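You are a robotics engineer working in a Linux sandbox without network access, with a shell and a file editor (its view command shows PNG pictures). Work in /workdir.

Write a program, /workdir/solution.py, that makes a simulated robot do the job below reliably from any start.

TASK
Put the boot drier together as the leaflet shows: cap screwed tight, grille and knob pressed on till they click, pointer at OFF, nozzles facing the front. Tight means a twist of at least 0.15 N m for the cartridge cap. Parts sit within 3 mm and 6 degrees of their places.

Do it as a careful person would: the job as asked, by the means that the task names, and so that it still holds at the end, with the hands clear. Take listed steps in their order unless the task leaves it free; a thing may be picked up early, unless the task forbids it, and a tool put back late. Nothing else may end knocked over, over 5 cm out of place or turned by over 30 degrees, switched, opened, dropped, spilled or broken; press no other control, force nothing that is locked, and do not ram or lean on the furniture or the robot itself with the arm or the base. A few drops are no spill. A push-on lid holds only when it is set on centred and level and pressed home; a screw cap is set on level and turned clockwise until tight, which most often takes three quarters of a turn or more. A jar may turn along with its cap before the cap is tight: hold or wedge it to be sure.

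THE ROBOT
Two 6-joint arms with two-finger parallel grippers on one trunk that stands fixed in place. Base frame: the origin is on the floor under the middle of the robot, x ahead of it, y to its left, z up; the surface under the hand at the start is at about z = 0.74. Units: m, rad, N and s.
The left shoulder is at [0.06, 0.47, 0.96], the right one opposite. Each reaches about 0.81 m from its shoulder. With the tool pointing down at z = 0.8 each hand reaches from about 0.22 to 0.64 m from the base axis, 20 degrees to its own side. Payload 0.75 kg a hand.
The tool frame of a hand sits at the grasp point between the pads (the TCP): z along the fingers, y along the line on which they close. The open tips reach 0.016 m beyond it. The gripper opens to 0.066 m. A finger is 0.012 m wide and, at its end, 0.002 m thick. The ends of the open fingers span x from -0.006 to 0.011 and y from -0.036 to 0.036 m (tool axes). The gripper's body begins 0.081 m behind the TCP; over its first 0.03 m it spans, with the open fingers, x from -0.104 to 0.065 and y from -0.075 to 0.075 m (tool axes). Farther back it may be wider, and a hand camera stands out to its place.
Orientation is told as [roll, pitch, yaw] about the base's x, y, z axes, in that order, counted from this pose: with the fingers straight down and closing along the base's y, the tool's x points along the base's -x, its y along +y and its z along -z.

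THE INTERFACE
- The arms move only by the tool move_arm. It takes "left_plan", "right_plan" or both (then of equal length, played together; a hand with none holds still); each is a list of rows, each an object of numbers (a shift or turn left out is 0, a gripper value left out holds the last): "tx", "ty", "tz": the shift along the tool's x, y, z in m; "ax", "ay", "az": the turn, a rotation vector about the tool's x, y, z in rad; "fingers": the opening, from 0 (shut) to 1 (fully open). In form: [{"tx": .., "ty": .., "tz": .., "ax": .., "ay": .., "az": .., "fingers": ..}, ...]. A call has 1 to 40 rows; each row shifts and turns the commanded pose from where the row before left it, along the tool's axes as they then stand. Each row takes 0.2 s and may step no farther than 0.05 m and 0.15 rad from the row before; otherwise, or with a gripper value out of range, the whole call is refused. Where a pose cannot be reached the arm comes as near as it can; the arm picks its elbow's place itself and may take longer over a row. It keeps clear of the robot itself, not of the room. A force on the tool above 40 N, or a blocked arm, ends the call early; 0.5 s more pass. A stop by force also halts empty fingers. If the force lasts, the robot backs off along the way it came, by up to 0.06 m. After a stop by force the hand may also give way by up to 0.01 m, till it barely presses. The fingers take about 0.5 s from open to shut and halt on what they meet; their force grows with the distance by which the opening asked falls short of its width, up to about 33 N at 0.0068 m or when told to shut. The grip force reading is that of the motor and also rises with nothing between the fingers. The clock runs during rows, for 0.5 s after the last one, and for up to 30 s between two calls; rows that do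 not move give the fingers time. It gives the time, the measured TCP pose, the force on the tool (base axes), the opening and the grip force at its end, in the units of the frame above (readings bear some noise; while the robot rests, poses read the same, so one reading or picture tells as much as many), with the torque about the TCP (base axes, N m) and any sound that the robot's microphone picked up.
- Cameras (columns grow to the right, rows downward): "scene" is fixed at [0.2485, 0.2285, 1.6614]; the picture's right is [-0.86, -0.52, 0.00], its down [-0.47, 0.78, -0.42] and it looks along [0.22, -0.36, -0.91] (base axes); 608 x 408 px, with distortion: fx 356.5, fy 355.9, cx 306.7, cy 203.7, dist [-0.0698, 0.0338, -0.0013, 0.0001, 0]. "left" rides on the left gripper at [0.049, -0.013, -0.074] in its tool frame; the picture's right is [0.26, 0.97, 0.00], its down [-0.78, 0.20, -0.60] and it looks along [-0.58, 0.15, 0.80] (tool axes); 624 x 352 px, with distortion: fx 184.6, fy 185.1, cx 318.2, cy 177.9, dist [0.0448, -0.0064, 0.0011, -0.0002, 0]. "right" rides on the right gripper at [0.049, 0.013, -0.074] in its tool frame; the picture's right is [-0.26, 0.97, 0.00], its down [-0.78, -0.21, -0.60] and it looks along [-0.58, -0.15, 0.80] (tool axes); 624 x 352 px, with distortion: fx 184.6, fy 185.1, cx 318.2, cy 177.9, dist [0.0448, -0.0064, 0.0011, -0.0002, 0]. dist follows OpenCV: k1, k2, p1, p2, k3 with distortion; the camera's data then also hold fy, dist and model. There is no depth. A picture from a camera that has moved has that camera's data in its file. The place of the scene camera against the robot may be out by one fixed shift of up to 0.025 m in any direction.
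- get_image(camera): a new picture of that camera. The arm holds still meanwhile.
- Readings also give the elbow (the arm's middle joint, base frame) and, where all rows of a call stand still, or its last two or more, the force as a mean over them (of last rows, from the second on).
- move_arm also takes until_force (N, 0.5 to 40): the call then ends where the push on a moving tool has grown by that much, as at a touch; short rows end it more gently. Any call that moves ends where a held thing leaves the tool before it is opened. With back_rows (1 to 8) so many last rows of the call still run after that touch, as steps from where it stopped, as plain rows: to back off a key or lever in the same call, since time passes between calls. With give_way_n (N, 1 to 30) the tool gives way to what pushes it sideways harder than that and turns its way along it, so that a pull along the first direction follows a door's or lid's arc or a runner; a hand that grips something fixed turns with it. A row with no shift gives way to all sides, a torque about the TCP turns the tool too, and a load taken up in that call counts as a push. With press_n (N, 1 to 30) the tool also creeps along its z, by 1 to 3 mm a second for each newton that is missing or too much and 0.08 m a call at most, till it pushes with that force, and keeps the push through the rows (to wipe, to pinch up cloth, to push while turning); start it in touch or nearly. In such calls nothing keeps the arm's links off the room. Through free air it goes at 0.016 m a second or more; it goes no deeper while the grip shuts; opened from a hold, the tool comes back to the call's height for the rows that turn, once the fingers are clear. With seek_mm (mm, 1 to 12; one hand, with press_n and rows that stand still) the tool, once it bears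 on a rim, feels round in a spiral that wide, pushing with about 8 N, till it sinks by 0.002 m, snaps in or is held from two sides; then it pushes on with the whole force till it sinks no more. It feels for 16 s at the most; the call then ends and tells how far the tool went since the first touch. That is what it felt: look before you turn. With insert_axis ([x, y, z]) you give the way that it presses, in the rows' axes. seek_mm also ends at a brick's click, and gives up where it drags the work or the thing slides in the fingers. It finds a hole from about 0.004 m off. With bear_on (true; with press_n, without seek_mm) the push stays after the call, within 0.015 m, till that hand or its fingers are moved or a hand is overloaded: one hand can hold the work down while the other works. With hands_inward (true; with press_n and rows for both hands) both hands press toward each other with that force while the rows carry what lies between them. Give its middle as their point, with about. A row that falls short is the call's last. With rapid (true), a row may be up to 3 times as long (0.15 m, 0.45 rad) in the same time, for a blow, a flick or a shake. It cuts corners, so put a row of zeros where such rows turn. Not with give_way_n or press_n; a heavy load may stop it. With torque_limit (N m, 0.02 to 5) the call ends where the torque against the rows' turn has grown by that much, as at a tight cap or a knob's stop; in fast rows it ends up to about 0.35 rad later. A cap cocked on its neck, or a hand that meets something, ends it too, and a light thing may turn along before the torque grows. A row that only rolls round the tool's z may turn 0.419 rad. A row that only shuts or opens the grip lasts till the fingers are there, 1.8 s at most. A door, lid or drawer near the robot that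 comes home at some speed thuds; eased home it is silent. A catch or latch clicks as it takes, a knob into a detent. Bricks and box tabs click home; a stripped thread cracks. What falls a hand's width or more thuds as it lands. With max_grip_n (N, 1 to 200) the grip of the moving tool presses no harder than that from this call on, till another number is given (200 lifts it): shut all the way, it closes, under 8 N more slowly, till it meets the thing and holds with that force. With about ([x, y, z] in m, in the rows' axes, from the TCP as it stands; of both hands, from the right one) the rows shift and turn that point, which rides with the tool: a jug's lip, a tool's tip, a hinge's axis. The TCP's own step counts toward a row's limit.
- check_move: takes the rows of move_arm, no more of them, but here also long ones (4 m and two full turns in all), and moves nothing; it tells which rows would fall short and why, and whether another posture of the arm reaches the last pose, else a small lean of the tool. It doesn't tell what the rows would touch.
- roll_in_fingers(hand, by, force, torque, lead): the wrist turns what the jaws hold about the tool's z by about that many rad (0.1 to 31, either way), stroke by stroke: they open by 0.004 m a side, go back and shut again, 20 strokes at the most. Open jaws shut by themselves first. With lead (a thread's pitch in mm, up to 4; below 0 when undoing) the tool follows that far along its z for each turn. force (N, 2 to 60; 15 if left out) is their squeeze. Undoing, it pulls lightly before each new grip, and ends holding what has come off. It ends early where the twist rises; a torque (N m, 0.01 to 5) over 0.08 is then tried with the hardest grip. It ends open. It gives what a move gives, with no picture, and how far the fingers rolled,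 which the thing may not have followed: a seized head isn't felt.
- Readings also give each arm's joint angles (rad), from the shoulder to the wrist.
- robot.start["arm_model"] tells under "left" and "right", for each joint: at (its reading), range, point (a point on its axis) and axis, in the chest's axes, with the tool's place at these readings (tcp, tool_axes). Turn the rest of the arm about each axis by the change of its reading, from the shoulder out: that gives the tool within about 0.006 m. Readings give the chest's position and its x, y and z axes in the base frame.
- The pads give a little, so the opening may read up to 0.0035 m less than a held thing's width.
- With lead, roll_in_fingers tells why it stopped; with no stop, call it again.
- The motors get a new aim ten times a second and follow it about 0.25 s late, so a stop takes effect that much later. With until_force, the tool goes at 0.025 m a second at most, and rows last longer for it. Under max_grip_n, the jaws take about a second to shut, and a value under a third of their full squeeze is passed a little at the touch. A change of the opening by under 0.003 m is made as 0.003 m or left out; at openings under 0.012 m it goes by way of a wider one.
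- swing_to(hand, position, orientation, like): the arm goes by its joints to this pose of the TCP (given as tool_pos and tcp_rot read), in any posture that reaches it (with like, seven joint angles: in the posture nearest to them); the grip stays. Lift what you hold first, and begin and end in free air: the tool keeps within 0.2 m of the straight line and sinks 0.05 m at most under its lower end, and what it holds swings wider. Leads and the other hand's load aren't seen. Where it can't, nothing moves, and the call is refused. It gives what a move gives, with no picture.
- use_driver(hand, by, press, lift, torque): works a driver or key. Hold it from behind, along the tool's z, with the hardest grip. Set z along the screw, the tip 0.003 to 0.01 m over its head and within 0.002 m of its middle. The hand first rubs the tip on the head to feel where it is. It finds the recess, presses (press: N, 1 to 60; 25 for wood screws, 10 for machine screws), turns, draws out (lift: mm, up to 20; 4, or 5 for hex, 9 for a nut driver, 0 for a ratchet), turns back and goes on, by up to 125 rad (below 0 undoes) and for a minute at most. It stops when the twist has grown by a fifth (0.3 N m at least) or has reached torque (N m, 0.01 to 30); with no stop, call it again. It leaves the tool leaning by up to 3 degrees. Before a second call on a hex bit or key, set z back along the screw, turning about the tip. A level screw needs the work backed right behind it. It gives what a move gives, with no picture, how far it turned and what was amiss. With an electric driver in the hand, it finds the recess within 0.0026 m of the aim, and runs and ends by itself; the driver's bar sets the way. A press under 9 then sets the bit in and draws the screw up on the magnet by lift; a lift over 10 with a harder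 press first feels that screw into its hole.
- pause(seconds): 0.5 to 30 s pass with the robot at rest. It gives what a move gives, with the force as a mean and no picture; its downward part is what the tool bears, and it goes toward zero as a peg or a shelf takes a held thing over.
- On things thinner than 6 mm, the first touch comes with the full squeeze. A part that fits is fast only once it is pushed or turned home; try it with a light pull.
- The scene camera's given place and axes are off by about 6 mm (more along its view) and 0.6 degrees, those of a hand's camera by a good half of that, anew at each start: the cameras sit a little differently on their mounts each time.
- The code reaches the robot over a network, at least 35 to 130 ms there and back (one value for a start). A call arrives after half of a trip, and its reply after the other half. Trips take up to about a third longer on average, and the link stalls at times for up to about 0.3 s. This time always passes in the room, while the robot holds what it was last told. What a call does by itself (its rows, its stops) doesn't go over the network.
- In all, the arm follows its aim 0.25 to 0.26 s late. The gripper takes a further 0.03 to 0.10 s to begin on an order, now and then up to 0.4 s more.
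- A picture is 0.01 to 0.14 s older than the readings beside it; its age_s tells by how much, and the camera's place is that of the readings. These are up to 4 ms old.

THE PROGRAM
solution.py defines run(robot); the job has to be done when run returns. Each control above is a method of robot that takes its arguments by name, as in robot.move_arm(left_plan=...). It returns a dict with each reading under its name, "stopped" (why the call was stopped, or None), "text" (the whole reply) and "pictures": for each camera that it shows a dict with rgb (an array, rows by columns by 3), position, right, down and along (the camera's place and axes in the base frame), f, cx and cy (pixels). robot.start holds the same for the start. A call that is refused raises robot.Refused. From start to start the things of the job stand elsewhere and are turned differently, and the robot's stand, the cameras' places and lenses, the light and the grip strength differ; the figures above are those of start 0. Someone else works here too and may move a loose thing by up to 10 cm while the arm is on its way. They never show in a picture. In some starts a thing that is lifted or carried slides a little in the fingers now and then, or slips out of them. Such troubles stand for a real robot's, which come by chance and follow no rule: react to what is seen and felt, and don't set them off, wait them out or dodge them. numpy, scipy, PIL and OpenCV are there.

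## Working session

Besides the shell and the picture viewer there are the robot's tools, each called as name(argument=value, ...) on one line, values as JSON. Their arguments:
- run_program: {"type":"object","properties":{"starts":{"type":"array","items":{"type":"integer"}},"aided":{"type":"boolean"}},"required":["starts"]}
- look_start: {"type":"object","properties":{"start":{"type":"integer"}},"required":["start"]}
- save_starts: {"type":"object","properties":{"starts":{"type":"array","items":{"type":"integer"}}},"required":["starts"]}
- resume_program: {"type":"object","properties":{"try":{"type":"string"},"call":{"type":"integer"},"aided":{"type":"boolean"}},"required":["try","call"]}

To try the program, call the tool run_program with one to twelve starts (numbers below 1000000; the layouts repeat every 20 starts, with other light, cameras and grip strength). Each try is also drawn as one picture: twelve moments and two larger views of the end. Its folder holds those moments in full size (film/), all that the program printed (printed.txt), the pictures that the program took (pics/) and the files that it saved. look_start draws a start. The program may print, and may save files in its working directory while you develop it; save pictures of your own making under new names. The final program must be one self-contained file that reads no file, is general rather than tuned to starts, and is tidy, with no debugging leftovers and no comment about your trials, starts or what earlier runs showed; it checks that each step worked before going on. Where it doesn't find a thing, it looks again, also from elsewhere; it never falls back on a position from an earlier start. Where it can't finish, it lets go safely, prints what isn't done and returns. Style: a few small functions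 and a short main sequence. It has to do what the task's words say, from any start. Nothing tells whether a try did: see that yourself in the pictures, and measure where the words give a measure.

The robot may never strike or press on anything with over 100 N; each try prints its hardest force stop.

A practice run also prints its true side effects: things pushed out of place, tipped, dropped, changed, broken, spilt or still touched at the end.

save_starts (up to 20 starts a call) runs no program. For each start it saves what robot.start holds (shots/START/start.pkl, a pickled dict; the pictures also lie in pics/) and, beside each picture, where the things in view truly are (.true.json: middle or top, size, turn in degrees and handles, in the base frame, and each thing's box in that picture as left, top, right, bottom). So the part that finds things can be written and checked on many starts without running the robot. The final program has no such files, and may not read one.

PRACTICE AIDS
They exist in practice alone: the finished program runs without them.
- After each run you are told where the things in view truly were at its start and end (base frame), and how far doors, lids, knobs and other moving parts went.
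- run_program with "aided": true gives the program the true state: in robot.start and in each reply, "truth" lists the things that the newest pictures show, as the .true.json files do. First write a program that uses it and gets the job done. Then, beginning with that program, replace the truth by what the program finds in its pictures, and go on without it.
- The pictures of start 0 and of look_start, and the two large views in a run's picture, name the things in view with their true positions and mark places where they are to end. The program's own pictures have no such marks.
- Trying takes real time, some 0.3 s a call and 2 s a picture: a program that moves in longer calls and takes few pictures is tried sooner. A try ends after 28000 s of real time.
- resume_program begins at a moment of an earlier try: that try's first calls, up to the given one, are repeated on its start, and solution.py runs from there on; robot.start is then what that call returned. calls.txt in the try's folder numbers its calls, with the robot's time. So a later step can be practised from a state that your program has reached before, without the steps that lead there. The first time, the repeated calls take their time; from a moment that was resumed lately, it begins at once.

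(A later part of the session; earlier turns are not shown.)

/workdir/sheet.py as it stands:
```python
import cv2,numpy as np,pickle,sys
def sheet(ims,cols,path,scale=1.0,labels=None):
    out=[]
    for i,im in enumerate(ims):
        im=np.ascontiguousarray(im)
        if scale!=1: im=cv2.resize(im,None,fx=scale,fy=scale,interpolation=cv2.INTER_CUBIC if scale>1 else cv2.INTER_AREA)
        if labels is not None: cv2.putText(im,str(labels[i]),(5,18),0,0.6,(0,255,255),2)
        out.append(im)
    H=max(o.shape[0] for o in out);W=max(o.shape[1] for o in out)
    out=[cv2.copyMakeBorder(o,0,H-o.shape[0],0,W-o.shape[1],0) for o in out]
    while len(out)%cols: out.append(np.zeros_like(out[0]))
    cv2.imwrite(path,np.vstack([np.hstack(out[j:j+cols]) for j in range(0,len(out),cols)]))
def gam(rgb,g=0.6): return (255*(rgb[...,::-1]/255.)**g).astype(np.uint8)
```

View /workdir/v/a.png

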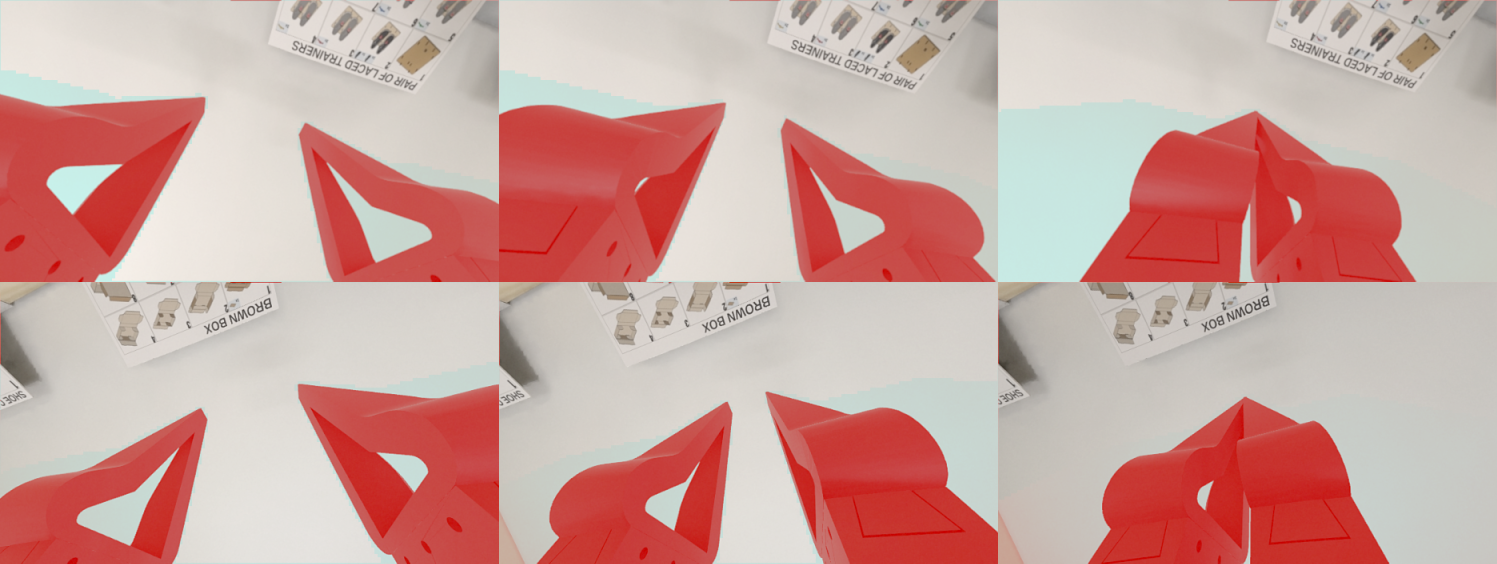

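```bash
cd /workdir && ls && ls src runs && cat src/a_geo.py && cat src/b_shapes.py
```

```text
b1.py
b2.py
b3.py
cal0.py
e1.py
e2.py
e3.py
f1.py
f2.py
f3.py
fit.py
geo.py
k1.py
k2.py
k3.py
k4.py
kin.py
lib0.py
masks0.pkl
mount.pkl
p1.py
p2.py
pics
pm.py
res0.pkl
res1.pkl
res2.pkl
runs
sheet.py
shots
solution.py
src
start0
t1.py
v
views0.pkl
runs:
002_start1
003_start0
004_start0
005_start0

src:
a_geo.py
b_shapes.py
c_view.py
"""Puts the boot drier together as its leaflet shows.

All places are in the drier's own frame as it stands at the start: x to its right, y to its
back, z up from the bench. Each arm is calibrated against the drier with its hand camera, and
every part is located by fitting a shape to the edges in that camera's pictures.
"""
import itertools

import cv2
import numpy as np
from scipy.optimize import least_squares
from scipy.spatial.transform import Rotation

MM = 0.001
DEG = np.pi / 180
UP = np.array([0.0, 0.0, 1.0])


class Trouble(Exception):
    """A step did not work out."""


# ---------------------------------------------------------------- poses

def rot(axis, angle):
    """Rotation matrix about axis 0, 1 or 2."""
    i, j = (axis + 1) % 3, (axis + 2) % 3
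    R = np.eye(3)
    R[i, i] = R[j, j] = np.cos(angle)
    R[j, i] = np.sin(angle)
    R[i, j] = -R[j, i]
    return R


def pose(p=(0, 0, 0), R=np.eye(3)):
    T = np.eye(4)
    T[:3, :3], T[:3, 3] = R, p
    return T


def flat(x, y, yaw=0.0, z=0.0):
    return pose((x, y, z), rot(2, yaw))


def inv(T):
    return pose(-T[:3, :3].T @ T[:3, 3], T[:3, :3].T)


def apply(T, points):
    return np.asarray(points) @ T[:3, :3].T + T[:3, 3]


def twist(x):
    """Pose from a shift and a rotation vector."""
    return pose(x[:3], Rotation.from_rotvec(x[3:]).as_matrix())


def untwist(T):
    return np.r_[T[:3, 3], Rotation.from_matrix(T[:3, :3]).as_rotvec()]


def raised(T, height):
    return pose(UP * height) @ T


def yaw_of(T):
    return np.arctan2(T[1, 0], T[0, 0])


def lattice(*axes):
    return np.stack(np.meshgrid(*axes, indexing="ij"), -1).reshape(-1, len(axes))


def span(reach, step):
    n = int(round(reach / step))
    return np.arange(-n, n + 1) * step


def norm(v):
    return np.linalg.norm(v, axis=-1)


# ---------------------------------------------------------------- shapes (drawn in mm)

NEVER, OUTLINE, RIDGE, VALLEY = range(4)  # when an edge shows in a picture
TOP = 61 * MM  # height of the drier's deck


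def oblong(w, d, z, r=0, at=(0, 0)):
    """Ring of points round a rectangle with corners of radius r."""
    points = []
    for k, (sx, sy) in enumerate([(1, 1), (-1, 1), (-1, -1), (1, -1)]):
        for a in (k + np.linspace(0, 1, 4 if r else 1)) * np.pi / 2:
            points.append((at[0] + sx * (w / 2 - r) + r * np.cos(a),
                           at[1] + sy * (d / 2 - r) + r * np.sin(a), z))
    return np.array(points)


def circle(r, z, at=(0, 0), n=24):
    a = np.arange(n) * 2 * np.pi / n
    return np.c_[at[0] + r * np.cos(a), at[1] + r * np.sin(a), np.full(n, z)]


def slanted(w, r, back, front):
    """Oblong ring whose back and front sides lie at the given (y, z)."""
    along = np.subtract(back, front)
    ring = oblong(w, norm(along), 0, r)
    return np.c_[ring[:, 0], np.add(back, front) / 2 + ring[:, 1:2] * along / norm(along)]


def skin(rings, kinds, closed=True):
    """Edges and triangles of the surface through the rings; kinds tells how each ring shows."""
    here = np.array(rings, float) * MM
    nxt = np.roll(here, -1, 1)
    face = np.cross(nxt[1:] - here[:-1], here[1:] - nxt[:-1])
    face /= norm(face)[..., None] + 1e-15
    m, n = here.shape[:2]
    edges, triangles = [], []
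    for i, j in itertools.product(range(m), range(n)):
        edges.append((here[i, j], nxt[i, j], face[max(i - 1, 0), j], face[min(i, m - 2), j], kinds[i]))
        if i < m - 1:
            a, b = face[i, j - 1], face[i, j]
            kind = OUTLINE if a @ b > 0.6 else VALLEY if a @ (nxt[i, j] - here[i, j]) > 0 else RIDGE
            edges.append((here[i, j], here[i + 1, j], a, b, kind))
            triangles += [(here[i, j], nxt[i, j], nxt[i + 1, j]), (here[i, j], nxt[i + 1, j], here[i + 1, j])]
    if closed:
        triangles += [(r[0], r[j], r[j + 1]) for r in (here[0], here[-1]) for j in range(1, n - 1)]
    return edges, triangles


def mark(points, closed=True):
    """A line that shows on a surface."""
    p = np.array(points, float) * MM
    return [(p[j], p[(j + 1) % len(p)], UP, UP, RIDGE) for j in range(len(p) - (not closed))], []


class Shape:
    def __init__(self, *pieces):
        edges = [e for piece in pieces for e in piece[0] if e[4] != NEVER]
        self.a, self.b, self.face_a, self.face_b, self.kind = map(np.array, zip(*edges))
        self.triangles = np.array([t for piece in pieces for t in piece[1]]).reshape(-1, 3, 3)


def pit(w, d, depth, at, floor=VALLEY):
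    return skin([oblong(w, d, 61, at=at), oblong(w, d, 61 - depth, at=at)], [RIDGE, floor], False)


def brace_ring(x):
    inner, outer = (44, 30), (54, 40)
    return skin([oblong(*outer, 0, 4, (x, 0)), oblong(*outer, 14, 4, (x, 0)),
                 oblong(*inner, 14, 0.1, (x, 0)), oblong(*inner, 0, 0.1, (x, 0))], [RIDGE] * 4, False)


def finger_marks(opening):
    """The fingers' sharp edges, in the tool frame."""
    def on(side, x, z, thick=0.0):
        return x, side * (opening / MM / 2 + 0.24 + 0.0963 * (16 - z) + thick), z
    lines = [[(-26.05, -50), (-2.5, 16.65), (7.01, 16.65)], [(-17.85, -55), (1.23, -1.29), (9.0, -40)],
             [(7.01, 16.65, 3.08), (16.83, -30, 17.33)]]
    return Shape(*[mark([on(s, *p) for p in line], False) for s in (1, -1) for line in lines])


def finger_hulls(opening):
    """Triangles round both fingers with a little margin, in the tool frame."""
    cuts = [(18, -3.7, 8, -0.8, 4), (-30, -20, 18, 3.7, 23), (-42, -24, 29, 4.8, 33), (-68, -29, 35, 7, 40)]
    half = opening / MM / 2
    return Shape(*[skin([oblong(x1 - x0, y1 - y0, z, at=((x0 + x1) / 2, s * (half + (y0 + y1) / 2)))
                         for z, x0, x1, y0, y1 in cuts], [RIDGE] * 4) for s in (1, -1)]).triangles


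NECK, SHAFT = (-97, -40), (97, -43.3)
BASE = Shape(
    skin([oblong(270, 160, 6, 12), oblong(270, 160, 61, 12)], [NEVER, RIDGE], False),
    pit(51.3, 37.2, 28, (80, 40.1), NEVER), pit(51.3, 37.2, 28, (-80, 40.1), NEVER),
    pit(57.2, 43.2, 9.5, (0, 40.1)), pit(101.8, 51.8, 6.2, (0, -40)),
    skin([circle(16, 61, NECK), circle(16, 70.8, NECK), circle(13, 70.8, NECK)], [NEVER, RIDGE, RIDGE], False),
    skin([circle(2.9, 61, SHAFT, 12), circle(2.9, 71, SHAFT, 12)], [NEVER, RIDGE]))
FILTER = Shape(skin([oblong(56, 42, 0), oblong(56, 42, 18)], [RIDGE, RIDGE]), mark(oblong(51.6, 38.4, 20)))
GRILLE = Shape(skin([oblong(65, 51, 0, 3.3), oblong(65, 51, 15.3, 3.3)], [RIDGE, RIDGE]),
               *[mark(oblong(3.1, 33.6, 15.3, at=(7 * k, 0))) for k in range(-3, 4)])
CARTRIDGE = Shape(skin([circle(12.4, 0), circle(12.4, 50)], [RIDGE, RIDGE]))
CAP = Shape(skin([circle(20.8, 0), circle(20.8, 27)], [RIDGE, RIDGE]))
CATCHER = Shape(skin([oblong(99.6, 49.8, 0, 3.4), oblong(99.6, 49.8, 18, 3.4), oblong(94.4, 44.6, 18, 2),
                      oblong(94.4, 44.6, 3, 2)], [RIDGE, RIDGE, RIDGE, VALLEY]))
KNOB = Shape(skin([circle(15, 0), circle(15, 3), circle(14, 3.5), circle(14, 20)], [RIDGE, OUTLINE, NEVER, RIDGE]),
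             mark([(3.3, 0, 20), (0, 14, 20), (-3.3, 0, 20)]))
DUCT = Shape(skin([oblong(50, 36, 0, 3.2), oblong(50, 36, 125, 3.2)], [RIDGE, RIDGE]),
             skin([oblong(42, 28, 125), oblong(42, 28, 159), oblong(37.2, 23.2, 159)], [VALLEY, RIDGE, RIDGE]))
BRACE = Shape(brace_ring(80), brace_ring(-80), skin([oblong(110, 22, 1), oblong(110, 22, 14)], [RIDGE, RIDGE]))
NOZZLE = Shape(skin([oblong(49.5, 35, 0, 2), oblong(49.5, 35, 22, 2)], [RIDGE, NEVER]),
               skin([slanted(49.5, 7, (17.5, 22), (-17.5, 22)), slanted(48.5, 7, (16.2, 36), (-17.3, 28)),
                     slanted(45, 7, (10.8, 50), (-17, 34)), slanted(43.5, 7, (1, 61.4), (-18.5, 40)),
                     slanted(42.2, 7, (-14.1, 69.2), (-23, 45.3))], [NEVER] + [OUTLINE] * 3 + [RIDGE]),
               mark(slanted(37.7, 5.5, (-14.9, 67.1), (-22.2, 47.4))))
```

```bash
cd /workdir && cat src/c_view.py && cat lib0.py && cat t1.py
```

```text
# ---------------------------------------------------------------- seeing

NO_TRIANGLES = np.zeros((0, 3, 3))


def hidden(eye, points, triangles):
    """Which points lie behind any of the triangles, seen from the eye."""
    rays = points - eye
    a, b, c = (triangles[:, k] - eye for k in range(3))
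    volume = np.einsum("ij,ij->i", a, np.cross(b, c))
    u, v, w = (rays @ (np.cross(p, q) * np.sign(volume)[:, None]).T for p, q in ((a, b), (b, c), (c, a)))
    total = u + v + w
    within = np.minimum(np.minimum(u, v), w) > 1e-5 * total
    return (within & (np.abs(volume) < total * (1 - 1.2 * MM / norm(rays))[:, None])).any(1)


def trust(contrast):
    return np.clip((contrast - 0.04) / 0.2, 0, 1)


class View:
    """A hand camera's picture, with the camera's pose and what the fingers hide."""

    def __init__(self, picture, camera, fingers=NO_TRIANGLES):
        self.picture, self.camera, self.fingers = picture, camera, fingers
        self.rgb = np.asarray(picture["rgb"], np.float32)
        self.image = cv2.GaussianBlur(np.sqrt(self.rgb + 8), (0, 0), 0.6)
        self.size = np.array(self.rgb.shape[1::-1])
        self.focal = np.array([picture["f"], picture.get("fy", picture["f"])])
        self.centre = np.array([picture["cx"], picture["cy"]])
        self.distortion = np.array(picture.get("dist", np.zeros(5)), float)
        self.maps = {}

    def pixels(self, points):
        p = apply(inv(self.camera), points)
        xy = p[..., :2] / np.maximum(p[..., 2:], 1e-4)
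        x, y = xy[..., 0], xy[..., 1]
        k1, k2, p1, p2, k3 = self.distortion
        r2 = np.minimum(x * x + y * y, 4.5)
        gain = 1 + r2 * (k1 + r2 * (k2 + r2 * k3))
        return np.stack([x * gain + 2 * p1 * x * y + p2 * (r2 + 2 * x * x),
                         y * gain + 2 * p2 * x * y + p1 * (r2 + 2 * y * y)], -1) * self.focal + self.centre

    def sees(self, points, screens=NO_TRIANGLES):
        """Which points are in the picture and behind neither a finger nor a screen."""
        uv = self.pixels(points)
        seen = (uv > 3).all(-1) & (uv < self.size - 4).all(-1)
        screens = np.concatenate([screens, apply(self.camera, self.fingers)])
        seen[seen] = ~hidden(self.camera[:3, 3], points[seen], screens)
        return seen

    def lookup(self, image, points, layer=None):
        """The image's values where the points fall; its border stands for all outside."""
        uv = np.clip(np.rint(self.pixels(points)), 0, self.size - 1).astype(int)
        return image[uv[..., 1], uv[..., 0]] if layer is None else image[layer, uv[..., 1], uv[..., 0]]

    def clear(self):
        """Map that is 1 where the picture shows the room, and 0 on the fingers and its border."""
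        if "clear" not in self.maps:
            w, h = self.size // 4
            uv = (lattice(np.arange(h), np.arange(w))[:, None, ::-1] + 0.5) * 4
            lens = np.array([[self.focal[0], 0, self.centre[0]], [0, self.focal[1], self.centre[1]], [0, 0, 1]])
            rays = np.c_[cv2.undistortPoints(uv, lens, self.distortion)[:, 0], np.ones(w * h)]
            free = (~hidden(np.zeros(3), rays, self.fingers)).reshape(h, w).astype(np.float32)
            free = cv2.resize(free, tuple(map(int, self.size)), interpolation=cv2.INTER_NEAREST)
            free[[0, -1]] = free[:, [0, -1]] = 0
            self.maps["clear"] = free
        return self.maps["clear"]

    def edge_maps(self, blur):
        """For eight directions, how much each pixel looks like an edge that runs that way."""
        if blur not in self.maps:
            gx, gy = (cv2.Sobel(self.image, cv2.CV_32F, k, 1 - k) / 8 for k in (1, 0))
            xx, xy, yy = (gx * gx).mean(2), (gx * gy).mean(2), (gy * gy).mean(2)
            strength, angle = trust(np.sqrt(xx + yy)) * self.clear(), np.arctan2(2 * xy, xx - yy) / 2
            layers = [(strength * np.cos(angle - k * np.pi / 8) ** 8).astype(np.float32) for k in range(8)]
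            self.maps[blur] = self.clear() * np.array(
                [cv2.GaussianBlur(m, (0, 0), blur) - cv2.GaussianBlur(m, (0, 0), 10) for m in layers])
        return self.maps[blur]

    def edge_points(self, shape, T, screens=NO_TRIANGLES, step=2.5, cull=True):
        """Points on the shape's edges that show, in its own frame, and their normals in the picture."""
        to_eye = apply(inv(T), self.camera[:3, 3]) - (shape.a + shape.b) / 2
        one, other = ((face * to_eye).sum(1) > 0 for face in (shape.face_a, shape.face_b))
        shows = np.where(shape.kind == VALLEY, one & other, (shape.kind == RIDGE) | (one != other))
        a, along = shape.a[shows], (shape.b - shape.a)[shows]
        count = np.minimum(norm(self.pixels(apply(T, a + along)) - self.pixels(apply(T, a))), 400) / step
        ends = np.r_[0, np.cumsum(count)]
        marks = np.arange(0.5, ends[-1])
        k = np.searchsorted(ends, marks) - 1
        points, along = a[k] + along[k] * ((marks - ends[k]) / count[k])[:, None], along[k]
        placed, own = apply(T, points), apply(T, shape.triangles)
        keep = (self.sees(placed, np.concatenate([screens, own])) if cull
                else ~hidden(self.camera[:3, 3], placed, own))
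        points, along = points[keep], along[keep]
        tangent = self.pixels(apply(T, points + 1e-3 * along)) - self.pixels(apply(T, points))
        return points, tangent[:, ::-1] * [-1, 1] / (norm(tangent)[:, None] + 1e-12)

    def edges_near(self, uv, normal, reach):
        """Distance along each normal to the likeliest edge within reach, and that edge's weight."""
        s = np.arange(-reach - 1, reach + 1.01, 0.5)
        profile = 0
        for aside in (-1.2, 0, 1.2):
            at = uv[:, None] + normal[:, None] * s[:, None] + aside * (normal[:, None, ::-1] * [1, -1])
            profile += cv2.remap(self.image, at.astype(np.float32), None, cv2.INTER_CUBIC,
                                 borderMode=cv2.BORDER_REPLICATE) / 3
        slope = np.sqrt(((profile[:, 2:] - profile[:, :-2]) ** 2).mean(2))
        left, mid, right, s = slope[:, :-2], slope[:, 1:-1], slope[:, 2:], s[2:-2]
        merit = ((mid >= left) & (mid > right)) * np.sqrt(mid) * np.exp(-0.5 * (s / (0.7 * reach)) ** 2)
        best, found = (np.arange(len(uv)), merit.argmax(1)), merit.max(1) > 0
        nudge = 0.25 * (left - right)[best] / np.minimum((left - 2 * mid + right)[best], -1e-9)
        return (s[best[1]] + nudge) * found, trust(mid[best]) * found


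class Fit:
    """A shape's pose fitted to a view, from a first guess.

    slack is how far the pose may plausibly lie from the expected one: three shifts and three
    turns along the axes of the frame pivot (given in the shape's frame).
    """

    def __init__(self, view, shape, guess, slack, screens=NO_TRIANGLES, reaches=(4, 3, 2, 2),
                 pivot=np.eye(4), expected=None):
        home = (guess if expected is None else expected) @ pivot
        frame, prior = guess @ pivot, 1 / np.square(slack)
        self.pose, self.score, self.count, self.weight = guess, 0.0, 0, np.zeros((6, 6))
        for reach in reaches:
            points, normal = view.edge_points(shape, frame @ inv(pivot), screens)
            if len(points) < 12:
                return
            points = apply(inv(pivot), points)
            uv = view.pixels(apply(frame, points))
            distance, weight = view.edges_near(uv, normal, reach)
            moved = [view.pixels(apply(frame @ twist(x), points)) for x in np.eye(6) * 1e-5]
            slopes = ((moved - uv) * normal).sum(2).T / 1e-5
            off, step = untwist(inv(home) @ frame), np.zeros(6)
            for _ in range(5):
                w = weight / (1 + ((distance - slopes @ step) / (0.3 * reach)) ** 2) ** 2
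                information = slopes.T @ (w[:, None] * slopes)
                step = np.linalg.solve(information + np.diag(prior), slopes.T @ (w * distance) - prior * off)
            frame = frame @ twist(step)
        self.pose, self.count, self.weight = frame @ inv(pivot), len(points), information
        self.score = float((weight * np.exp(-0.5 * ((distance - slopes @ step) / 0.6) ** 2)).mean())


def likely_poses(view, shape, guesses, shifts, screens=NO_TRIANGLES, keep=4, blur=1.5, cull=True):
    """The guesses, each shifted in every given way, that best match the picture's edges."""
    ranked = []
    for T in guesses:
        points, normal = view.edge_points(shape, T, screens, 4, cull)
        way = np.rint(np.arctan2(normal[:, 1], normal[:, 0]) * 8 / np.pi).astype(int) % 8
        merit = view.lookup(view.edge_maps(blur), apply(T, points) + shifts[:, None], way).sum(1)
        for _ in range(2):
            shift = shifts[merit.argmax()]
            ranked.append((merit.max(), pose(shift) @ T))
            merit[norm(shifts - shift) < 3.5 * MM] = -np.inf
    return [T for _, T in sorted(ranked, key=lambda r: -r[0])[:keep]]


def best_fit(view, shape, guesses, slack, screens=NO_TRIANGLES, **options):
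    fits = [Fit(view, shape, T, slack, screens, **options) for T in guesses]
    return max(fits, key=lambda fit: fit.score * fit.count ** 0.5)

import numpy as np, pickle, cv2
from scipy.spatial.transform import Rotation as Rot
R0=np.diag([-1.,1,-1])
def rpy2R(r): return Rot.from_euler('xyz',r).as_matrix()@R0
def R2rpy(R): return Rot.from_matrix(R@R0).as_euler('xyz')
def rows_between(p0,Ra,p1,Rb,step=0.04,turn=0.13,n=None):
    rv=Rot.from_matrix(Ra.T@Rb).as_rotvec()
    if n is None: n=max(1,int(np.ceil(max(np.linalg.norm(p1-p0)/step,np.linalg.norm(rv)/turn))))
    rows=[];R=Ra;d=(p1-p0)/n;dR=Rot.from_rotvec(rv/n).as_matrix()
    for i in range(n):
        t=R.T@d
        rows.append(dict(tx=float(t[0]),ty=float(t[1]),tz=float(t[2]),ax=float(rv[0]/n),ay=float(rv[1]/n),az=float(rv[2]/n)))
        R=R@dR
    return rows
class Arm:
    def __init__(s,robot,hand):
        s.robot=robot;s.hand=hand;s.last=robot.start
        s.p=np.array(robot.start[hand+'_tool_pos']);s.R=rpy2R(robot.start[hand+'_tcp_rot'])
    def go(s,p,rpy,fingers=None,step=0.04,**kw):
        p=np.array(p,float);R=rpy2R(rpy) if np.ndim(rpy)==1 else rpy
        rows=rows_between(s.p,s.R,p,R,step)
        if fingers is not None:
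            for r in rows:r['fingers']=fingers
        while rows:
            r=s.robot.move_arm(**{s.hand+'_plan':rows[:40]},**kw);rows=rows[40:]
        s.p,s.R=p,R;s.last=r
        h=s.hand
        print(h,'cmd',p.round(4),R2rpy(R).round(3),'got',r[h+'_tool_pos'],r[h+'_tcp_rot'],'F',r[h+'_wrist_force'],'stop',r['stopped'],'t',r['t'],'pics',list(r.get('pictures',{})))
        return r
SH={'left':np.array([0.06,0.47,0.96]),'right':np.array([0.06,-0.47,0.96])}
def reach(hand,p,R): return np.linalg.norm(np.array(p)-0.2*R[:,2]-SH[hand])
def toolR(yaw,lean=0.,side=0.):
    return Rot.from_euler('ZYX',[yaw,-lean,side]).as_matrix()@R0
LOG=[]
def snap(robot,arm,tag=''):
    g=robot.get_image(camera=arm.hand)
    LOG.append(dict(tag=tag,hand=arm.hand,pic=g['pictures'][arm.hand],truth=g.get('truth'),read={k:v for k,v in arm.last.items() if k not in('pictures','truth','text')},cmd=(arm.p.copy(),arm.R.copy())))
def savelog(): pickle.dump(LOG,open('log.pkl','wb'))
import pickle,time,sys
exec(''.join(open(f'src/{n}.py').read() for n in('a_geo','b_shapes','c_view')))
np.set_printoptions(precision=4,suppress=True,linewidth=170)
from sheet import *
L,XT=pickle.load(open('views0.pkl','rb'))
F=[l for l in pickle.load(open('runs/005_start0/log.pkl','rb')) if l['tag']=='fing']
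ims=[]
for i in(0,2,5,6,9,11):
    l=F[i];h=l['hand'];v=View(l['pic'],np.eye(4),apply(inv(XT[h]),finger_hulls(l['read'][h+'_opening'])))
    im=gam(l['pic']['rgb']);im[...,2]=np.where(v.clear()>0,im[...,2],200);ims.append(im)
sheet(ims,3,'v/a.png',0.8)
for i in (0,3,37,44):
    l=L[i];v=View(l['pic'],l['Tb'],apply(inv(XT[l['hand']]),finger_hulls(0.066)));B=flat(0.446,-0.02,-89*DEG,0.74)
    t=time.time();f=Fit(v,BASE,B,[0.01]*3+[0.1]*3);print(time.time()-t,f.score,f.count,untwist(inv(B)@f.pose)*1000)
```

```bash
cd /workdir && cat kin.py && cat cal0.py && cat e3.py && cat sheet.py && cat shots/0/pics/*left*.true.json | head -80; ls shots/0 shots/0/pics; ls runs/005_start0 runs/005_start0/film
```

```text
import numpy as np
from scipy.spatial.transform import Rotation as Rot
def rotv(v): return Rot.from_rotvec(v).as_matrix()
class Kin:
    def __init__(s,m,chest):
        keep=[0,1,3,4,5,6]
        s.q0=np.array(m['at'])[keep];s.lim=np.array(m['range'])[keep]
        s.pt=np.array(m['point'])[keep]+chest;ax=np.array(m['axis'])[keep];s.ax=ax/np.linalg.norm(ax,axis=1)[:,None]
        s.tcp=np.array(m['tcp'])+chest;s.R=Rot.from_matrix(np.array(m['tool_axes']).T).as_matrix()
    def fk(s,q,frames=False):
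        R=np.eye(3);t=np.zeros(3);P=[];A=[]
        for i in range(6):
            P.append(R@s.pt[i]+t);A.append(R@s.ax[i])
            Ri=rotv(s.ax[i]*(q[i]-s.q0[i]))
            t=R@(s.pt[i]-Ri@s.pt[i])+t;R=R@Ri
        if frames: return R@s.tcp+t,R@s.R,np.array(P),np.array(A)
        return R@s.tcp+t,R@s.R
    def jac(s,q):
        p,R,P,A=s.fk(q,True);return np.r_[np.cross(A,p-P).T,A.T]
    def ik(s,p,R,q):
        q=np.array(q,float)
        for _ in range(20):
            p0,R0=s.fk(q);e=np.r_[p-p0,Rot.from_matrix(R@R0.T).as_rotvec()]
            if np.abs(e).max()<1e-7:break
            q+=np.linalg.solve(s.jac(q),e)
        return q
from b1 import *
from kin import *
from scipy.optimize import least_squares
X=pickle.load(open('mount.pkl','rb'))
res,p=pickle.load(open('res2.pkl','rb'))
s=pickle.load(open('shots/0/start.pkl','rb'))
K={h:Kin(s['arm_model'][h],np.array(s['chest position'])) for h in('left','right')}
keep=[0,1,3,4,5,6]
FP=dict(y0=0.24,s=6.74,zt=16.65,xa=-2.50,xb=7.01,xc=-26.05,xw=1.23,zw=-1.29,xe=-17.85,xf=10.03,yg=17.33,xg=16.83,t0=3.08)
import io,contextlib
with contextlib.redirect_stdout(io.StringIO()): from f2 import fing,F
a=np.arange(-8,8.1,0.8)/1000;S=np.stack(np.meshgrid(a,a,a),-1).reshape(-1,3);XT={}
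for h,l in(('left',F[0]),('right',F[6])):
    M=fing(FP,0.066);pic=l['pic'];c=[refine(M,pic,t,ranges=(4,3,2,2)) for t in shift_search(M,pic,inv(X[h]),S,omaps(pic))];XT[h]=inv(max(c,key=lambda x:x[1])[0]);print(h,fmt(XT[h]@inv(X[h])))
def qof(l):
    h=l['hand'];T=camT(l['pic'])@inv(X[h]);return K[h].ik(T[:3,3],T[:3,:3],np.array(l['read'][h+'_joint angles'])[keep])
CAL={}
Bt=pose([0.446,-0.02,0.743],rz(np.radians(-89)))
def truecam(h,q,x): return twist(x[6:12])@pose(*K[h].fk(q+x[:6]))@XT[h]@twist(x[12:18])
for h in K:
  for sm,sc in ((3,3000),(3,3),(3000,3000)):
    idx=[i for i in res if L[i]['hand']==h];Q=[qof(L[i]) for i in idx]
    def f(x):
        return np.r_[np.ravel([untwist(inv(truecam(h,q,x))@Bt@inv(res[i]))*([1000]*3+[200]*3) for i,q in zip(idx,Q)]),x[:6]*3,x[6:12]*sm,x[12:]*sc]
    r=least_squares(f,np.zeros(18));e=r.fun[:-18].reshape(-1,6)
    print(h,'rms',np.sqrt((e**2).mean(0))*([1]*3+[57.3/200]*3),'off',np.degrees(r.x[:6]).round(2),'mount',fmt(twist(r.x[6:12])),'cam',fmt(twist(r.x[12:])))
    CAL.setdefault(h,r.x)
for i,l in enumerate(L):
    l['T']=truecam(l['hand'],qof(l),CAL[l['hand']]);l['Tb']=Bt@inv(res[i]) if i in res else None
pickle.dump((L,XT),open('views0.pkl','wb'))
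def run(robot):
    L=Arm(robot,'left');Rr=Arm(robot,'right')
    L.go([0.3,0.35,1.08],[0,0,0]);Rr.go([0.35,-0.3,1.08],[0,0,0])
    for A,s in((L,1),(Rr,-1)):
        A.go([0.5,0.45*s,1.25],[0,-1.0,0])
        for f in(1,0.8,0.6,0.4,0.2,0):
            A.last=robot.move_arm(**{A.hand+'_plan':[dict(fingers=f)]*3});print(A.last[A.hand+'_opening'],A.last[A.hand+'_finger_force']);snap(robot,A,'fing')
        A.go([0.35,0.35*s,1.08],[0,0,0],fingers=1)
    A=Rr;R=toolR(0.8,0.2);p=np.array([0.44,-0.05,0.9]);A.go(p,R)
    def rec(tag):LOG.append(dict(tag=tag,hand=A.hand,read={k:v for k,v in A.last.items() if k not in('pictures','truth','text')},cmd=(A.p.copy(),A.R.copy())))
    rec('step')
    for i in range(3):
        A.last=robot.pause(seconds=0.5);rec('step')
    for ax in range(3):
        for d in [2]*6+[-2]*12+[2]*6:
            p=p+np.eye(3)[ax]*d/1000;A.go(p,R);rec('step')
    savelog()
import cv2,numpy as np,pickle,sys
def sheet(ims,cols,path,scale=1.0,labels=None):
    out=[]
    for i,im in enumerate(ims):
        im=np.ascontiguousarray(im)
        if scale!=1: im=cv2.resize(im,None,fx=scale,fy=scale,interpolation=cv2.INTER_CUBIC if scale>1 else cv2.INTER_AREA)
        if labels is not None: cv2.putText(im,str(labels[i]),(5,18),0,0.6,(0,255,255),2)
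        out.append(im)
    H=max(o.shape[0] for o in out);W=max(o.shape[1] for o in out)
    out=[cv2.copyMakeBorder(o,0,H-o.shape[0],0,W-o.shape[1],0) for o in out]
    while len(out)%cols: out.append(np.zeros_like(out[0]))
    cv2.imwrite(path,np.vstack([np.hstack(out[j:j+cols]) for j in range(0,len(out),cols)]))
def gam(rgb,g=0.6): return (255*(rgb[...,::-1]/255.)**g).astype(np.uint8)
{"time_s": 0.0, "things": [{"name": "boot drier base", "centre": [0.446, -0.02, 0.775], "size": [0.27, 0.16, 0.071], "yaw": -89.0, "tilt": 0, "foot_top_z": [0.74, 0.811], "box": [176, 106, 322, 205]}, {"name": "pleated air filter", "centre": [0.321, 0.188, 0.75], "size": [0.056, 0.042, 0.02], "yaw": -82.0, "tilt": 0, "foot_top_z": [0.74, 0.76], "box": [347, 110, 380, 135]}, {"name": "scent cartridge", "centre": [0.594, 0.187, 0.765], "size": [0.025, 0.025, 0.05], "yaw": -43.0, "tilt": 0, "foot_top_z": [0.74, 0.79], "box": [325, 210, 335, 229]}, {"name": "drip catcher", "centre": [0.43, -0.224, 0.749], "size": [0.1, 0.05, 0.018], "yaw": -165.0, "tilt": 0, "foot_top_z": [0.74, 0.758], "box": [132, 101, 175, 128]}, {"name": "air duct", "centre": [0.399, 0.251, 0.819], "size": [0.05, 0.036, 0.159], "yaw": -130.0, "tilt": 0, "foot_top_z": [0.74, 0.899], "box": [364, 148, 412, 207]}, {"name": "shoe nozzle", "centre": [0.507, 0.172, 0.774], "size": [0.05, 0.041, 0.069], "yaw": -148.0, "tilt": 0, "foot_top_z": [0.74, 0.809], "box": [322, 180, 342, 210]}, {"name": "air duct", "centre": [0.556, -0.335, 0.819], "size": [0.05, 0.036, 0.159], "yaw": -178.0, "tilt": 0, "foot_top_z": [0.74, 0.899]}, {"name": "shoe nozzle", "centre": [0.519, -0.211, 0.774], "size": [0.05, 0.041, 0.069], "yaw": -92.0, "tilt": 0, "foot_top_z": [0.74, 0.809]}, {"name": "duct brace", "centre": [0.587, -0.104, 0.747], "size":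 [0.214, 0.04, 0.014], "yaw": -94.0, "tilt": 0, "foot_top_z": [0.74, 0.754], "box": [224, 191, 266, 210]}, {"name": "filter grille", "centre": [0.418, 0.17, 0.747], "size": [0.065, 0.051, 0.015], "yaw": -90.0, "tilt": 0, "foot_top_z": [0.74, 0.755], "box": [325, 147, 358, 174]}, {"name": "cartridge cap", "centre": [0.577, 0.133, 0.753], "size": [0.042, 0.042, 0.027], "yaw": -90.0, "tilt": 0, "foot_top_z": [0.74, 0.767], "box": [304, 200, 320, 218]}, {"name": "timer knob", "centre": [0.338, -0.263, 0.75], "size": [0.032, 0.03, 0.02], "yaw": -142.0, "tilt": 0, "foot_top_z": [0.74, 0.76], "box": [108, 62, 140, 84]}, {"name": "red polish tin", "centre": [0.335, -0.415, 0.748], "size": [0.049, 0.049, 0.017], "yaw": -90.0, "tilt": 0, "foot_top_z": [0.74, 0.757], "box": [-6, 27, 45, 65]}, {"name": "suede brush", "centre": [0.418, -0.415, 0.749], "size": [0.084, 0.028, 0.018], "yaw": -90.0, "tilt": 0, "foot_top_z": [0.74, 0.757], "box": [15, 85, 81, 110]}, {"name": "spare laces", "centre": [0.495, -0.415, 0.748], "size": [0.08, 0.036, 0.017], "yaw": -90.0, "tilt": 0, "foot_top_z": [0.74, 0.757], "box": [36, 122, 88, 133]}, {"name": "green lace strap", "centre": [0.345, 0.337, 0.757], "size": [0.063, 0.009, 0.024], "yaw": -90.0, "tilt": 0, "foot_top_z": [0.745, 0.769], "box": [410, 144, 438, 153]}]}shots/0:
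pics
start.pkl

shots/0/pics:
000_left.json
000_left.png
000_left.true.json
000_right.json
000_right.png
000_right.true.json
000_scene.json
000_scene.png
000_scene.true.json
runs/005_start0:
calls.txt
film
film.png
log.pkl
pics
printed.txt
solution.py

runs/005_start0/film:
00_0s.png
01_11s.png
02_16s.png
03_29s.png
04_35s.png
05_46s.png
06_52s.png
07_63s.png
08_69s.png
09_80s.png
10_85s.png
11_93s.png
```

View /workdir/start0/pics/000_scene.png

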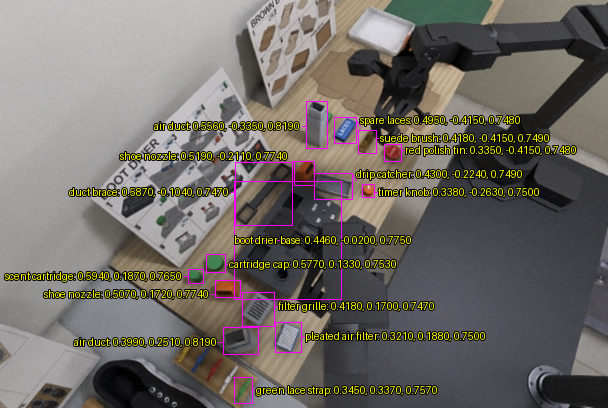

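```bash
cd /workdir && ls v pics runs/003_start0/pics runs/004_start0/pics | head -150; python3 -c "
import pickle
from sheet import *
L,XT=pickle.load(open('views0.pkl','rb'))
print([(i,l['tag'],l['hand']) for i,l in enumerate(L)])
idx=[0,3,8,14,20,26,37,44,50]
sheet([gam(L[i]['pic']['rgb']) for i in idx],3,'v/a.png',0.9,idx)
"
```

```text
pics:

runs/003_start0/pics:
000_left.json
000_left.png
000_right.json
000_right.png
000_scene.json
000_scene.png
003_right.json
003_right.png
006_right.json
006_right.png
008_right.json
008_right.png
010_right.json
010_right.png
012_right.json
012_right.png
015_right.json
015_right.png
017_right.json
017_right.png
019_right.json
019_right.png
022_scene.json
022_scene.png

runs/004_start0/pics:
000_left.json
000_left.png
000_right.json
000_right.png
000_scene.json
000_scene.png
003_right.json
003_right.png
006_right.json
006_right.png
008_right.json
008_right.png
010_right.json
010_right.png
012_right.json
012_right.png
014_right.json
014_right.png
017_right.json
017_right.png
019_right.json
019_right.png
021_right.json
021_right.png
023_right.json
023_right.png
026_right.json
026_right.png
028_right.json
028_right.png
030_right.json
030_right.png
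032_right.json
032_right.png
034_right.json
034_right.png
037_right.json
037_right.png
039_right.json
039_right.png
041_right.json
041_right.png
043_right.json
043_right.png
045_right.json
045_right.png
048_right.json
048_right.png
050_right.json
050_right.png
052_right.json
052_right.png
055_right.json
055_right.png
057_right.json
057_right.png
059_right.json
059_right.png
061_right.json
061_right.png
064_right.json
064_right.png
067_right.json
067_right.png
070_right.json
070_right.png
072_right.json
072_right.png
076_right.json
076_right.png
078_right.json
078_right.png
080_right.json
080_right.png
085_left.json
085_left.png
087_left.json
087_left.png
090_left.json
090_left.png
092_left.json
092_left.png
094_left.json
094_left.png
096_left.json
096_left.png
099_left.json
099_left.png
101_left.json
101_left.png
103_left.json
103_left.png
105_left.json
105_left.png
108_left.json
108_left.png
110_left.json
110_left.png
112_left.json
112_left.png
115_left.json
115_left.png
117_left.json
117_left.png
119_left.json
119_left.png
122_left.json
122_left.png
124_left.json
124_left.png
126_left.json
126_left.png
128_left.json
128_left.png
131_left.json
131_left.png
133_left.json
133_left.png
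135_left.json
135_left.png
137_left.json
[(0, 'base', 'right'), (1, 'base', 'right'), (2, 'base', 'right'), (3, 'base', 'right'), (4, 'base', 'right'), (5, 'base', 'right'), (6, 'base', 'right'), (7, 'base', 'right'), (8, 'base', 'right'), (9, 'base', 'right'), (10, 'base', 'right'), (11, 'base', 'right'), (12, 'base', 'right'), (13, 'base', 'right'), (14, 'base', 'right'), (15, 'base', 'right'), (16, 'base', 'right'), (17, 'base', 'right'), (18, 'base', 'right'), (19, 'base', 'right'), (20, 'knob', 'right'), (21, 'knob', 'right'), (22, 'knob', 'right'), (23, 'knob', 'right'), (24, 'tray', 'right'), (25, 'tray', 'right'), (26, 'tray', 'right'), (27, 'tray', 'right'), (28, 'noz', 'right'), (29, 'noz', 'right'), (30, 'noz', 'right'), (31, 'duct', 'right'), (32, 'duct', 'right'), (33, 'duct', 'right'), (34, 'base', 'left'), (35, 'base', 'left'), (36, 'base', 'left'), (37, 'base', 'left'), (38, 'base', 'left'), (39, 'base', 'left'), (40, 'base', 'left'), (41, 'base', 'left'), (42, 'base', 'left'), (43, 'base', 'left'), (44, 'base', 'left'), (45, 'base', 'left'), (46, 'base', 'left'), (47, 'base', 'left'), (48, 'base', 'left'), (49, 'base', 'left'), (50, 'filter', 'left'), (51, 'filter', 'left'), (52, 'filter', 'left'), (53, 'grille', 'left'), (54, 'grille', 'left'), (55, 'grille', 'left'), (56, 'noz', 'left'), (57, 'noz', 'left'), (58, 'noz', 'left'), (59, 'cap', 'left'), (60, 'cap', 'left')]
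```

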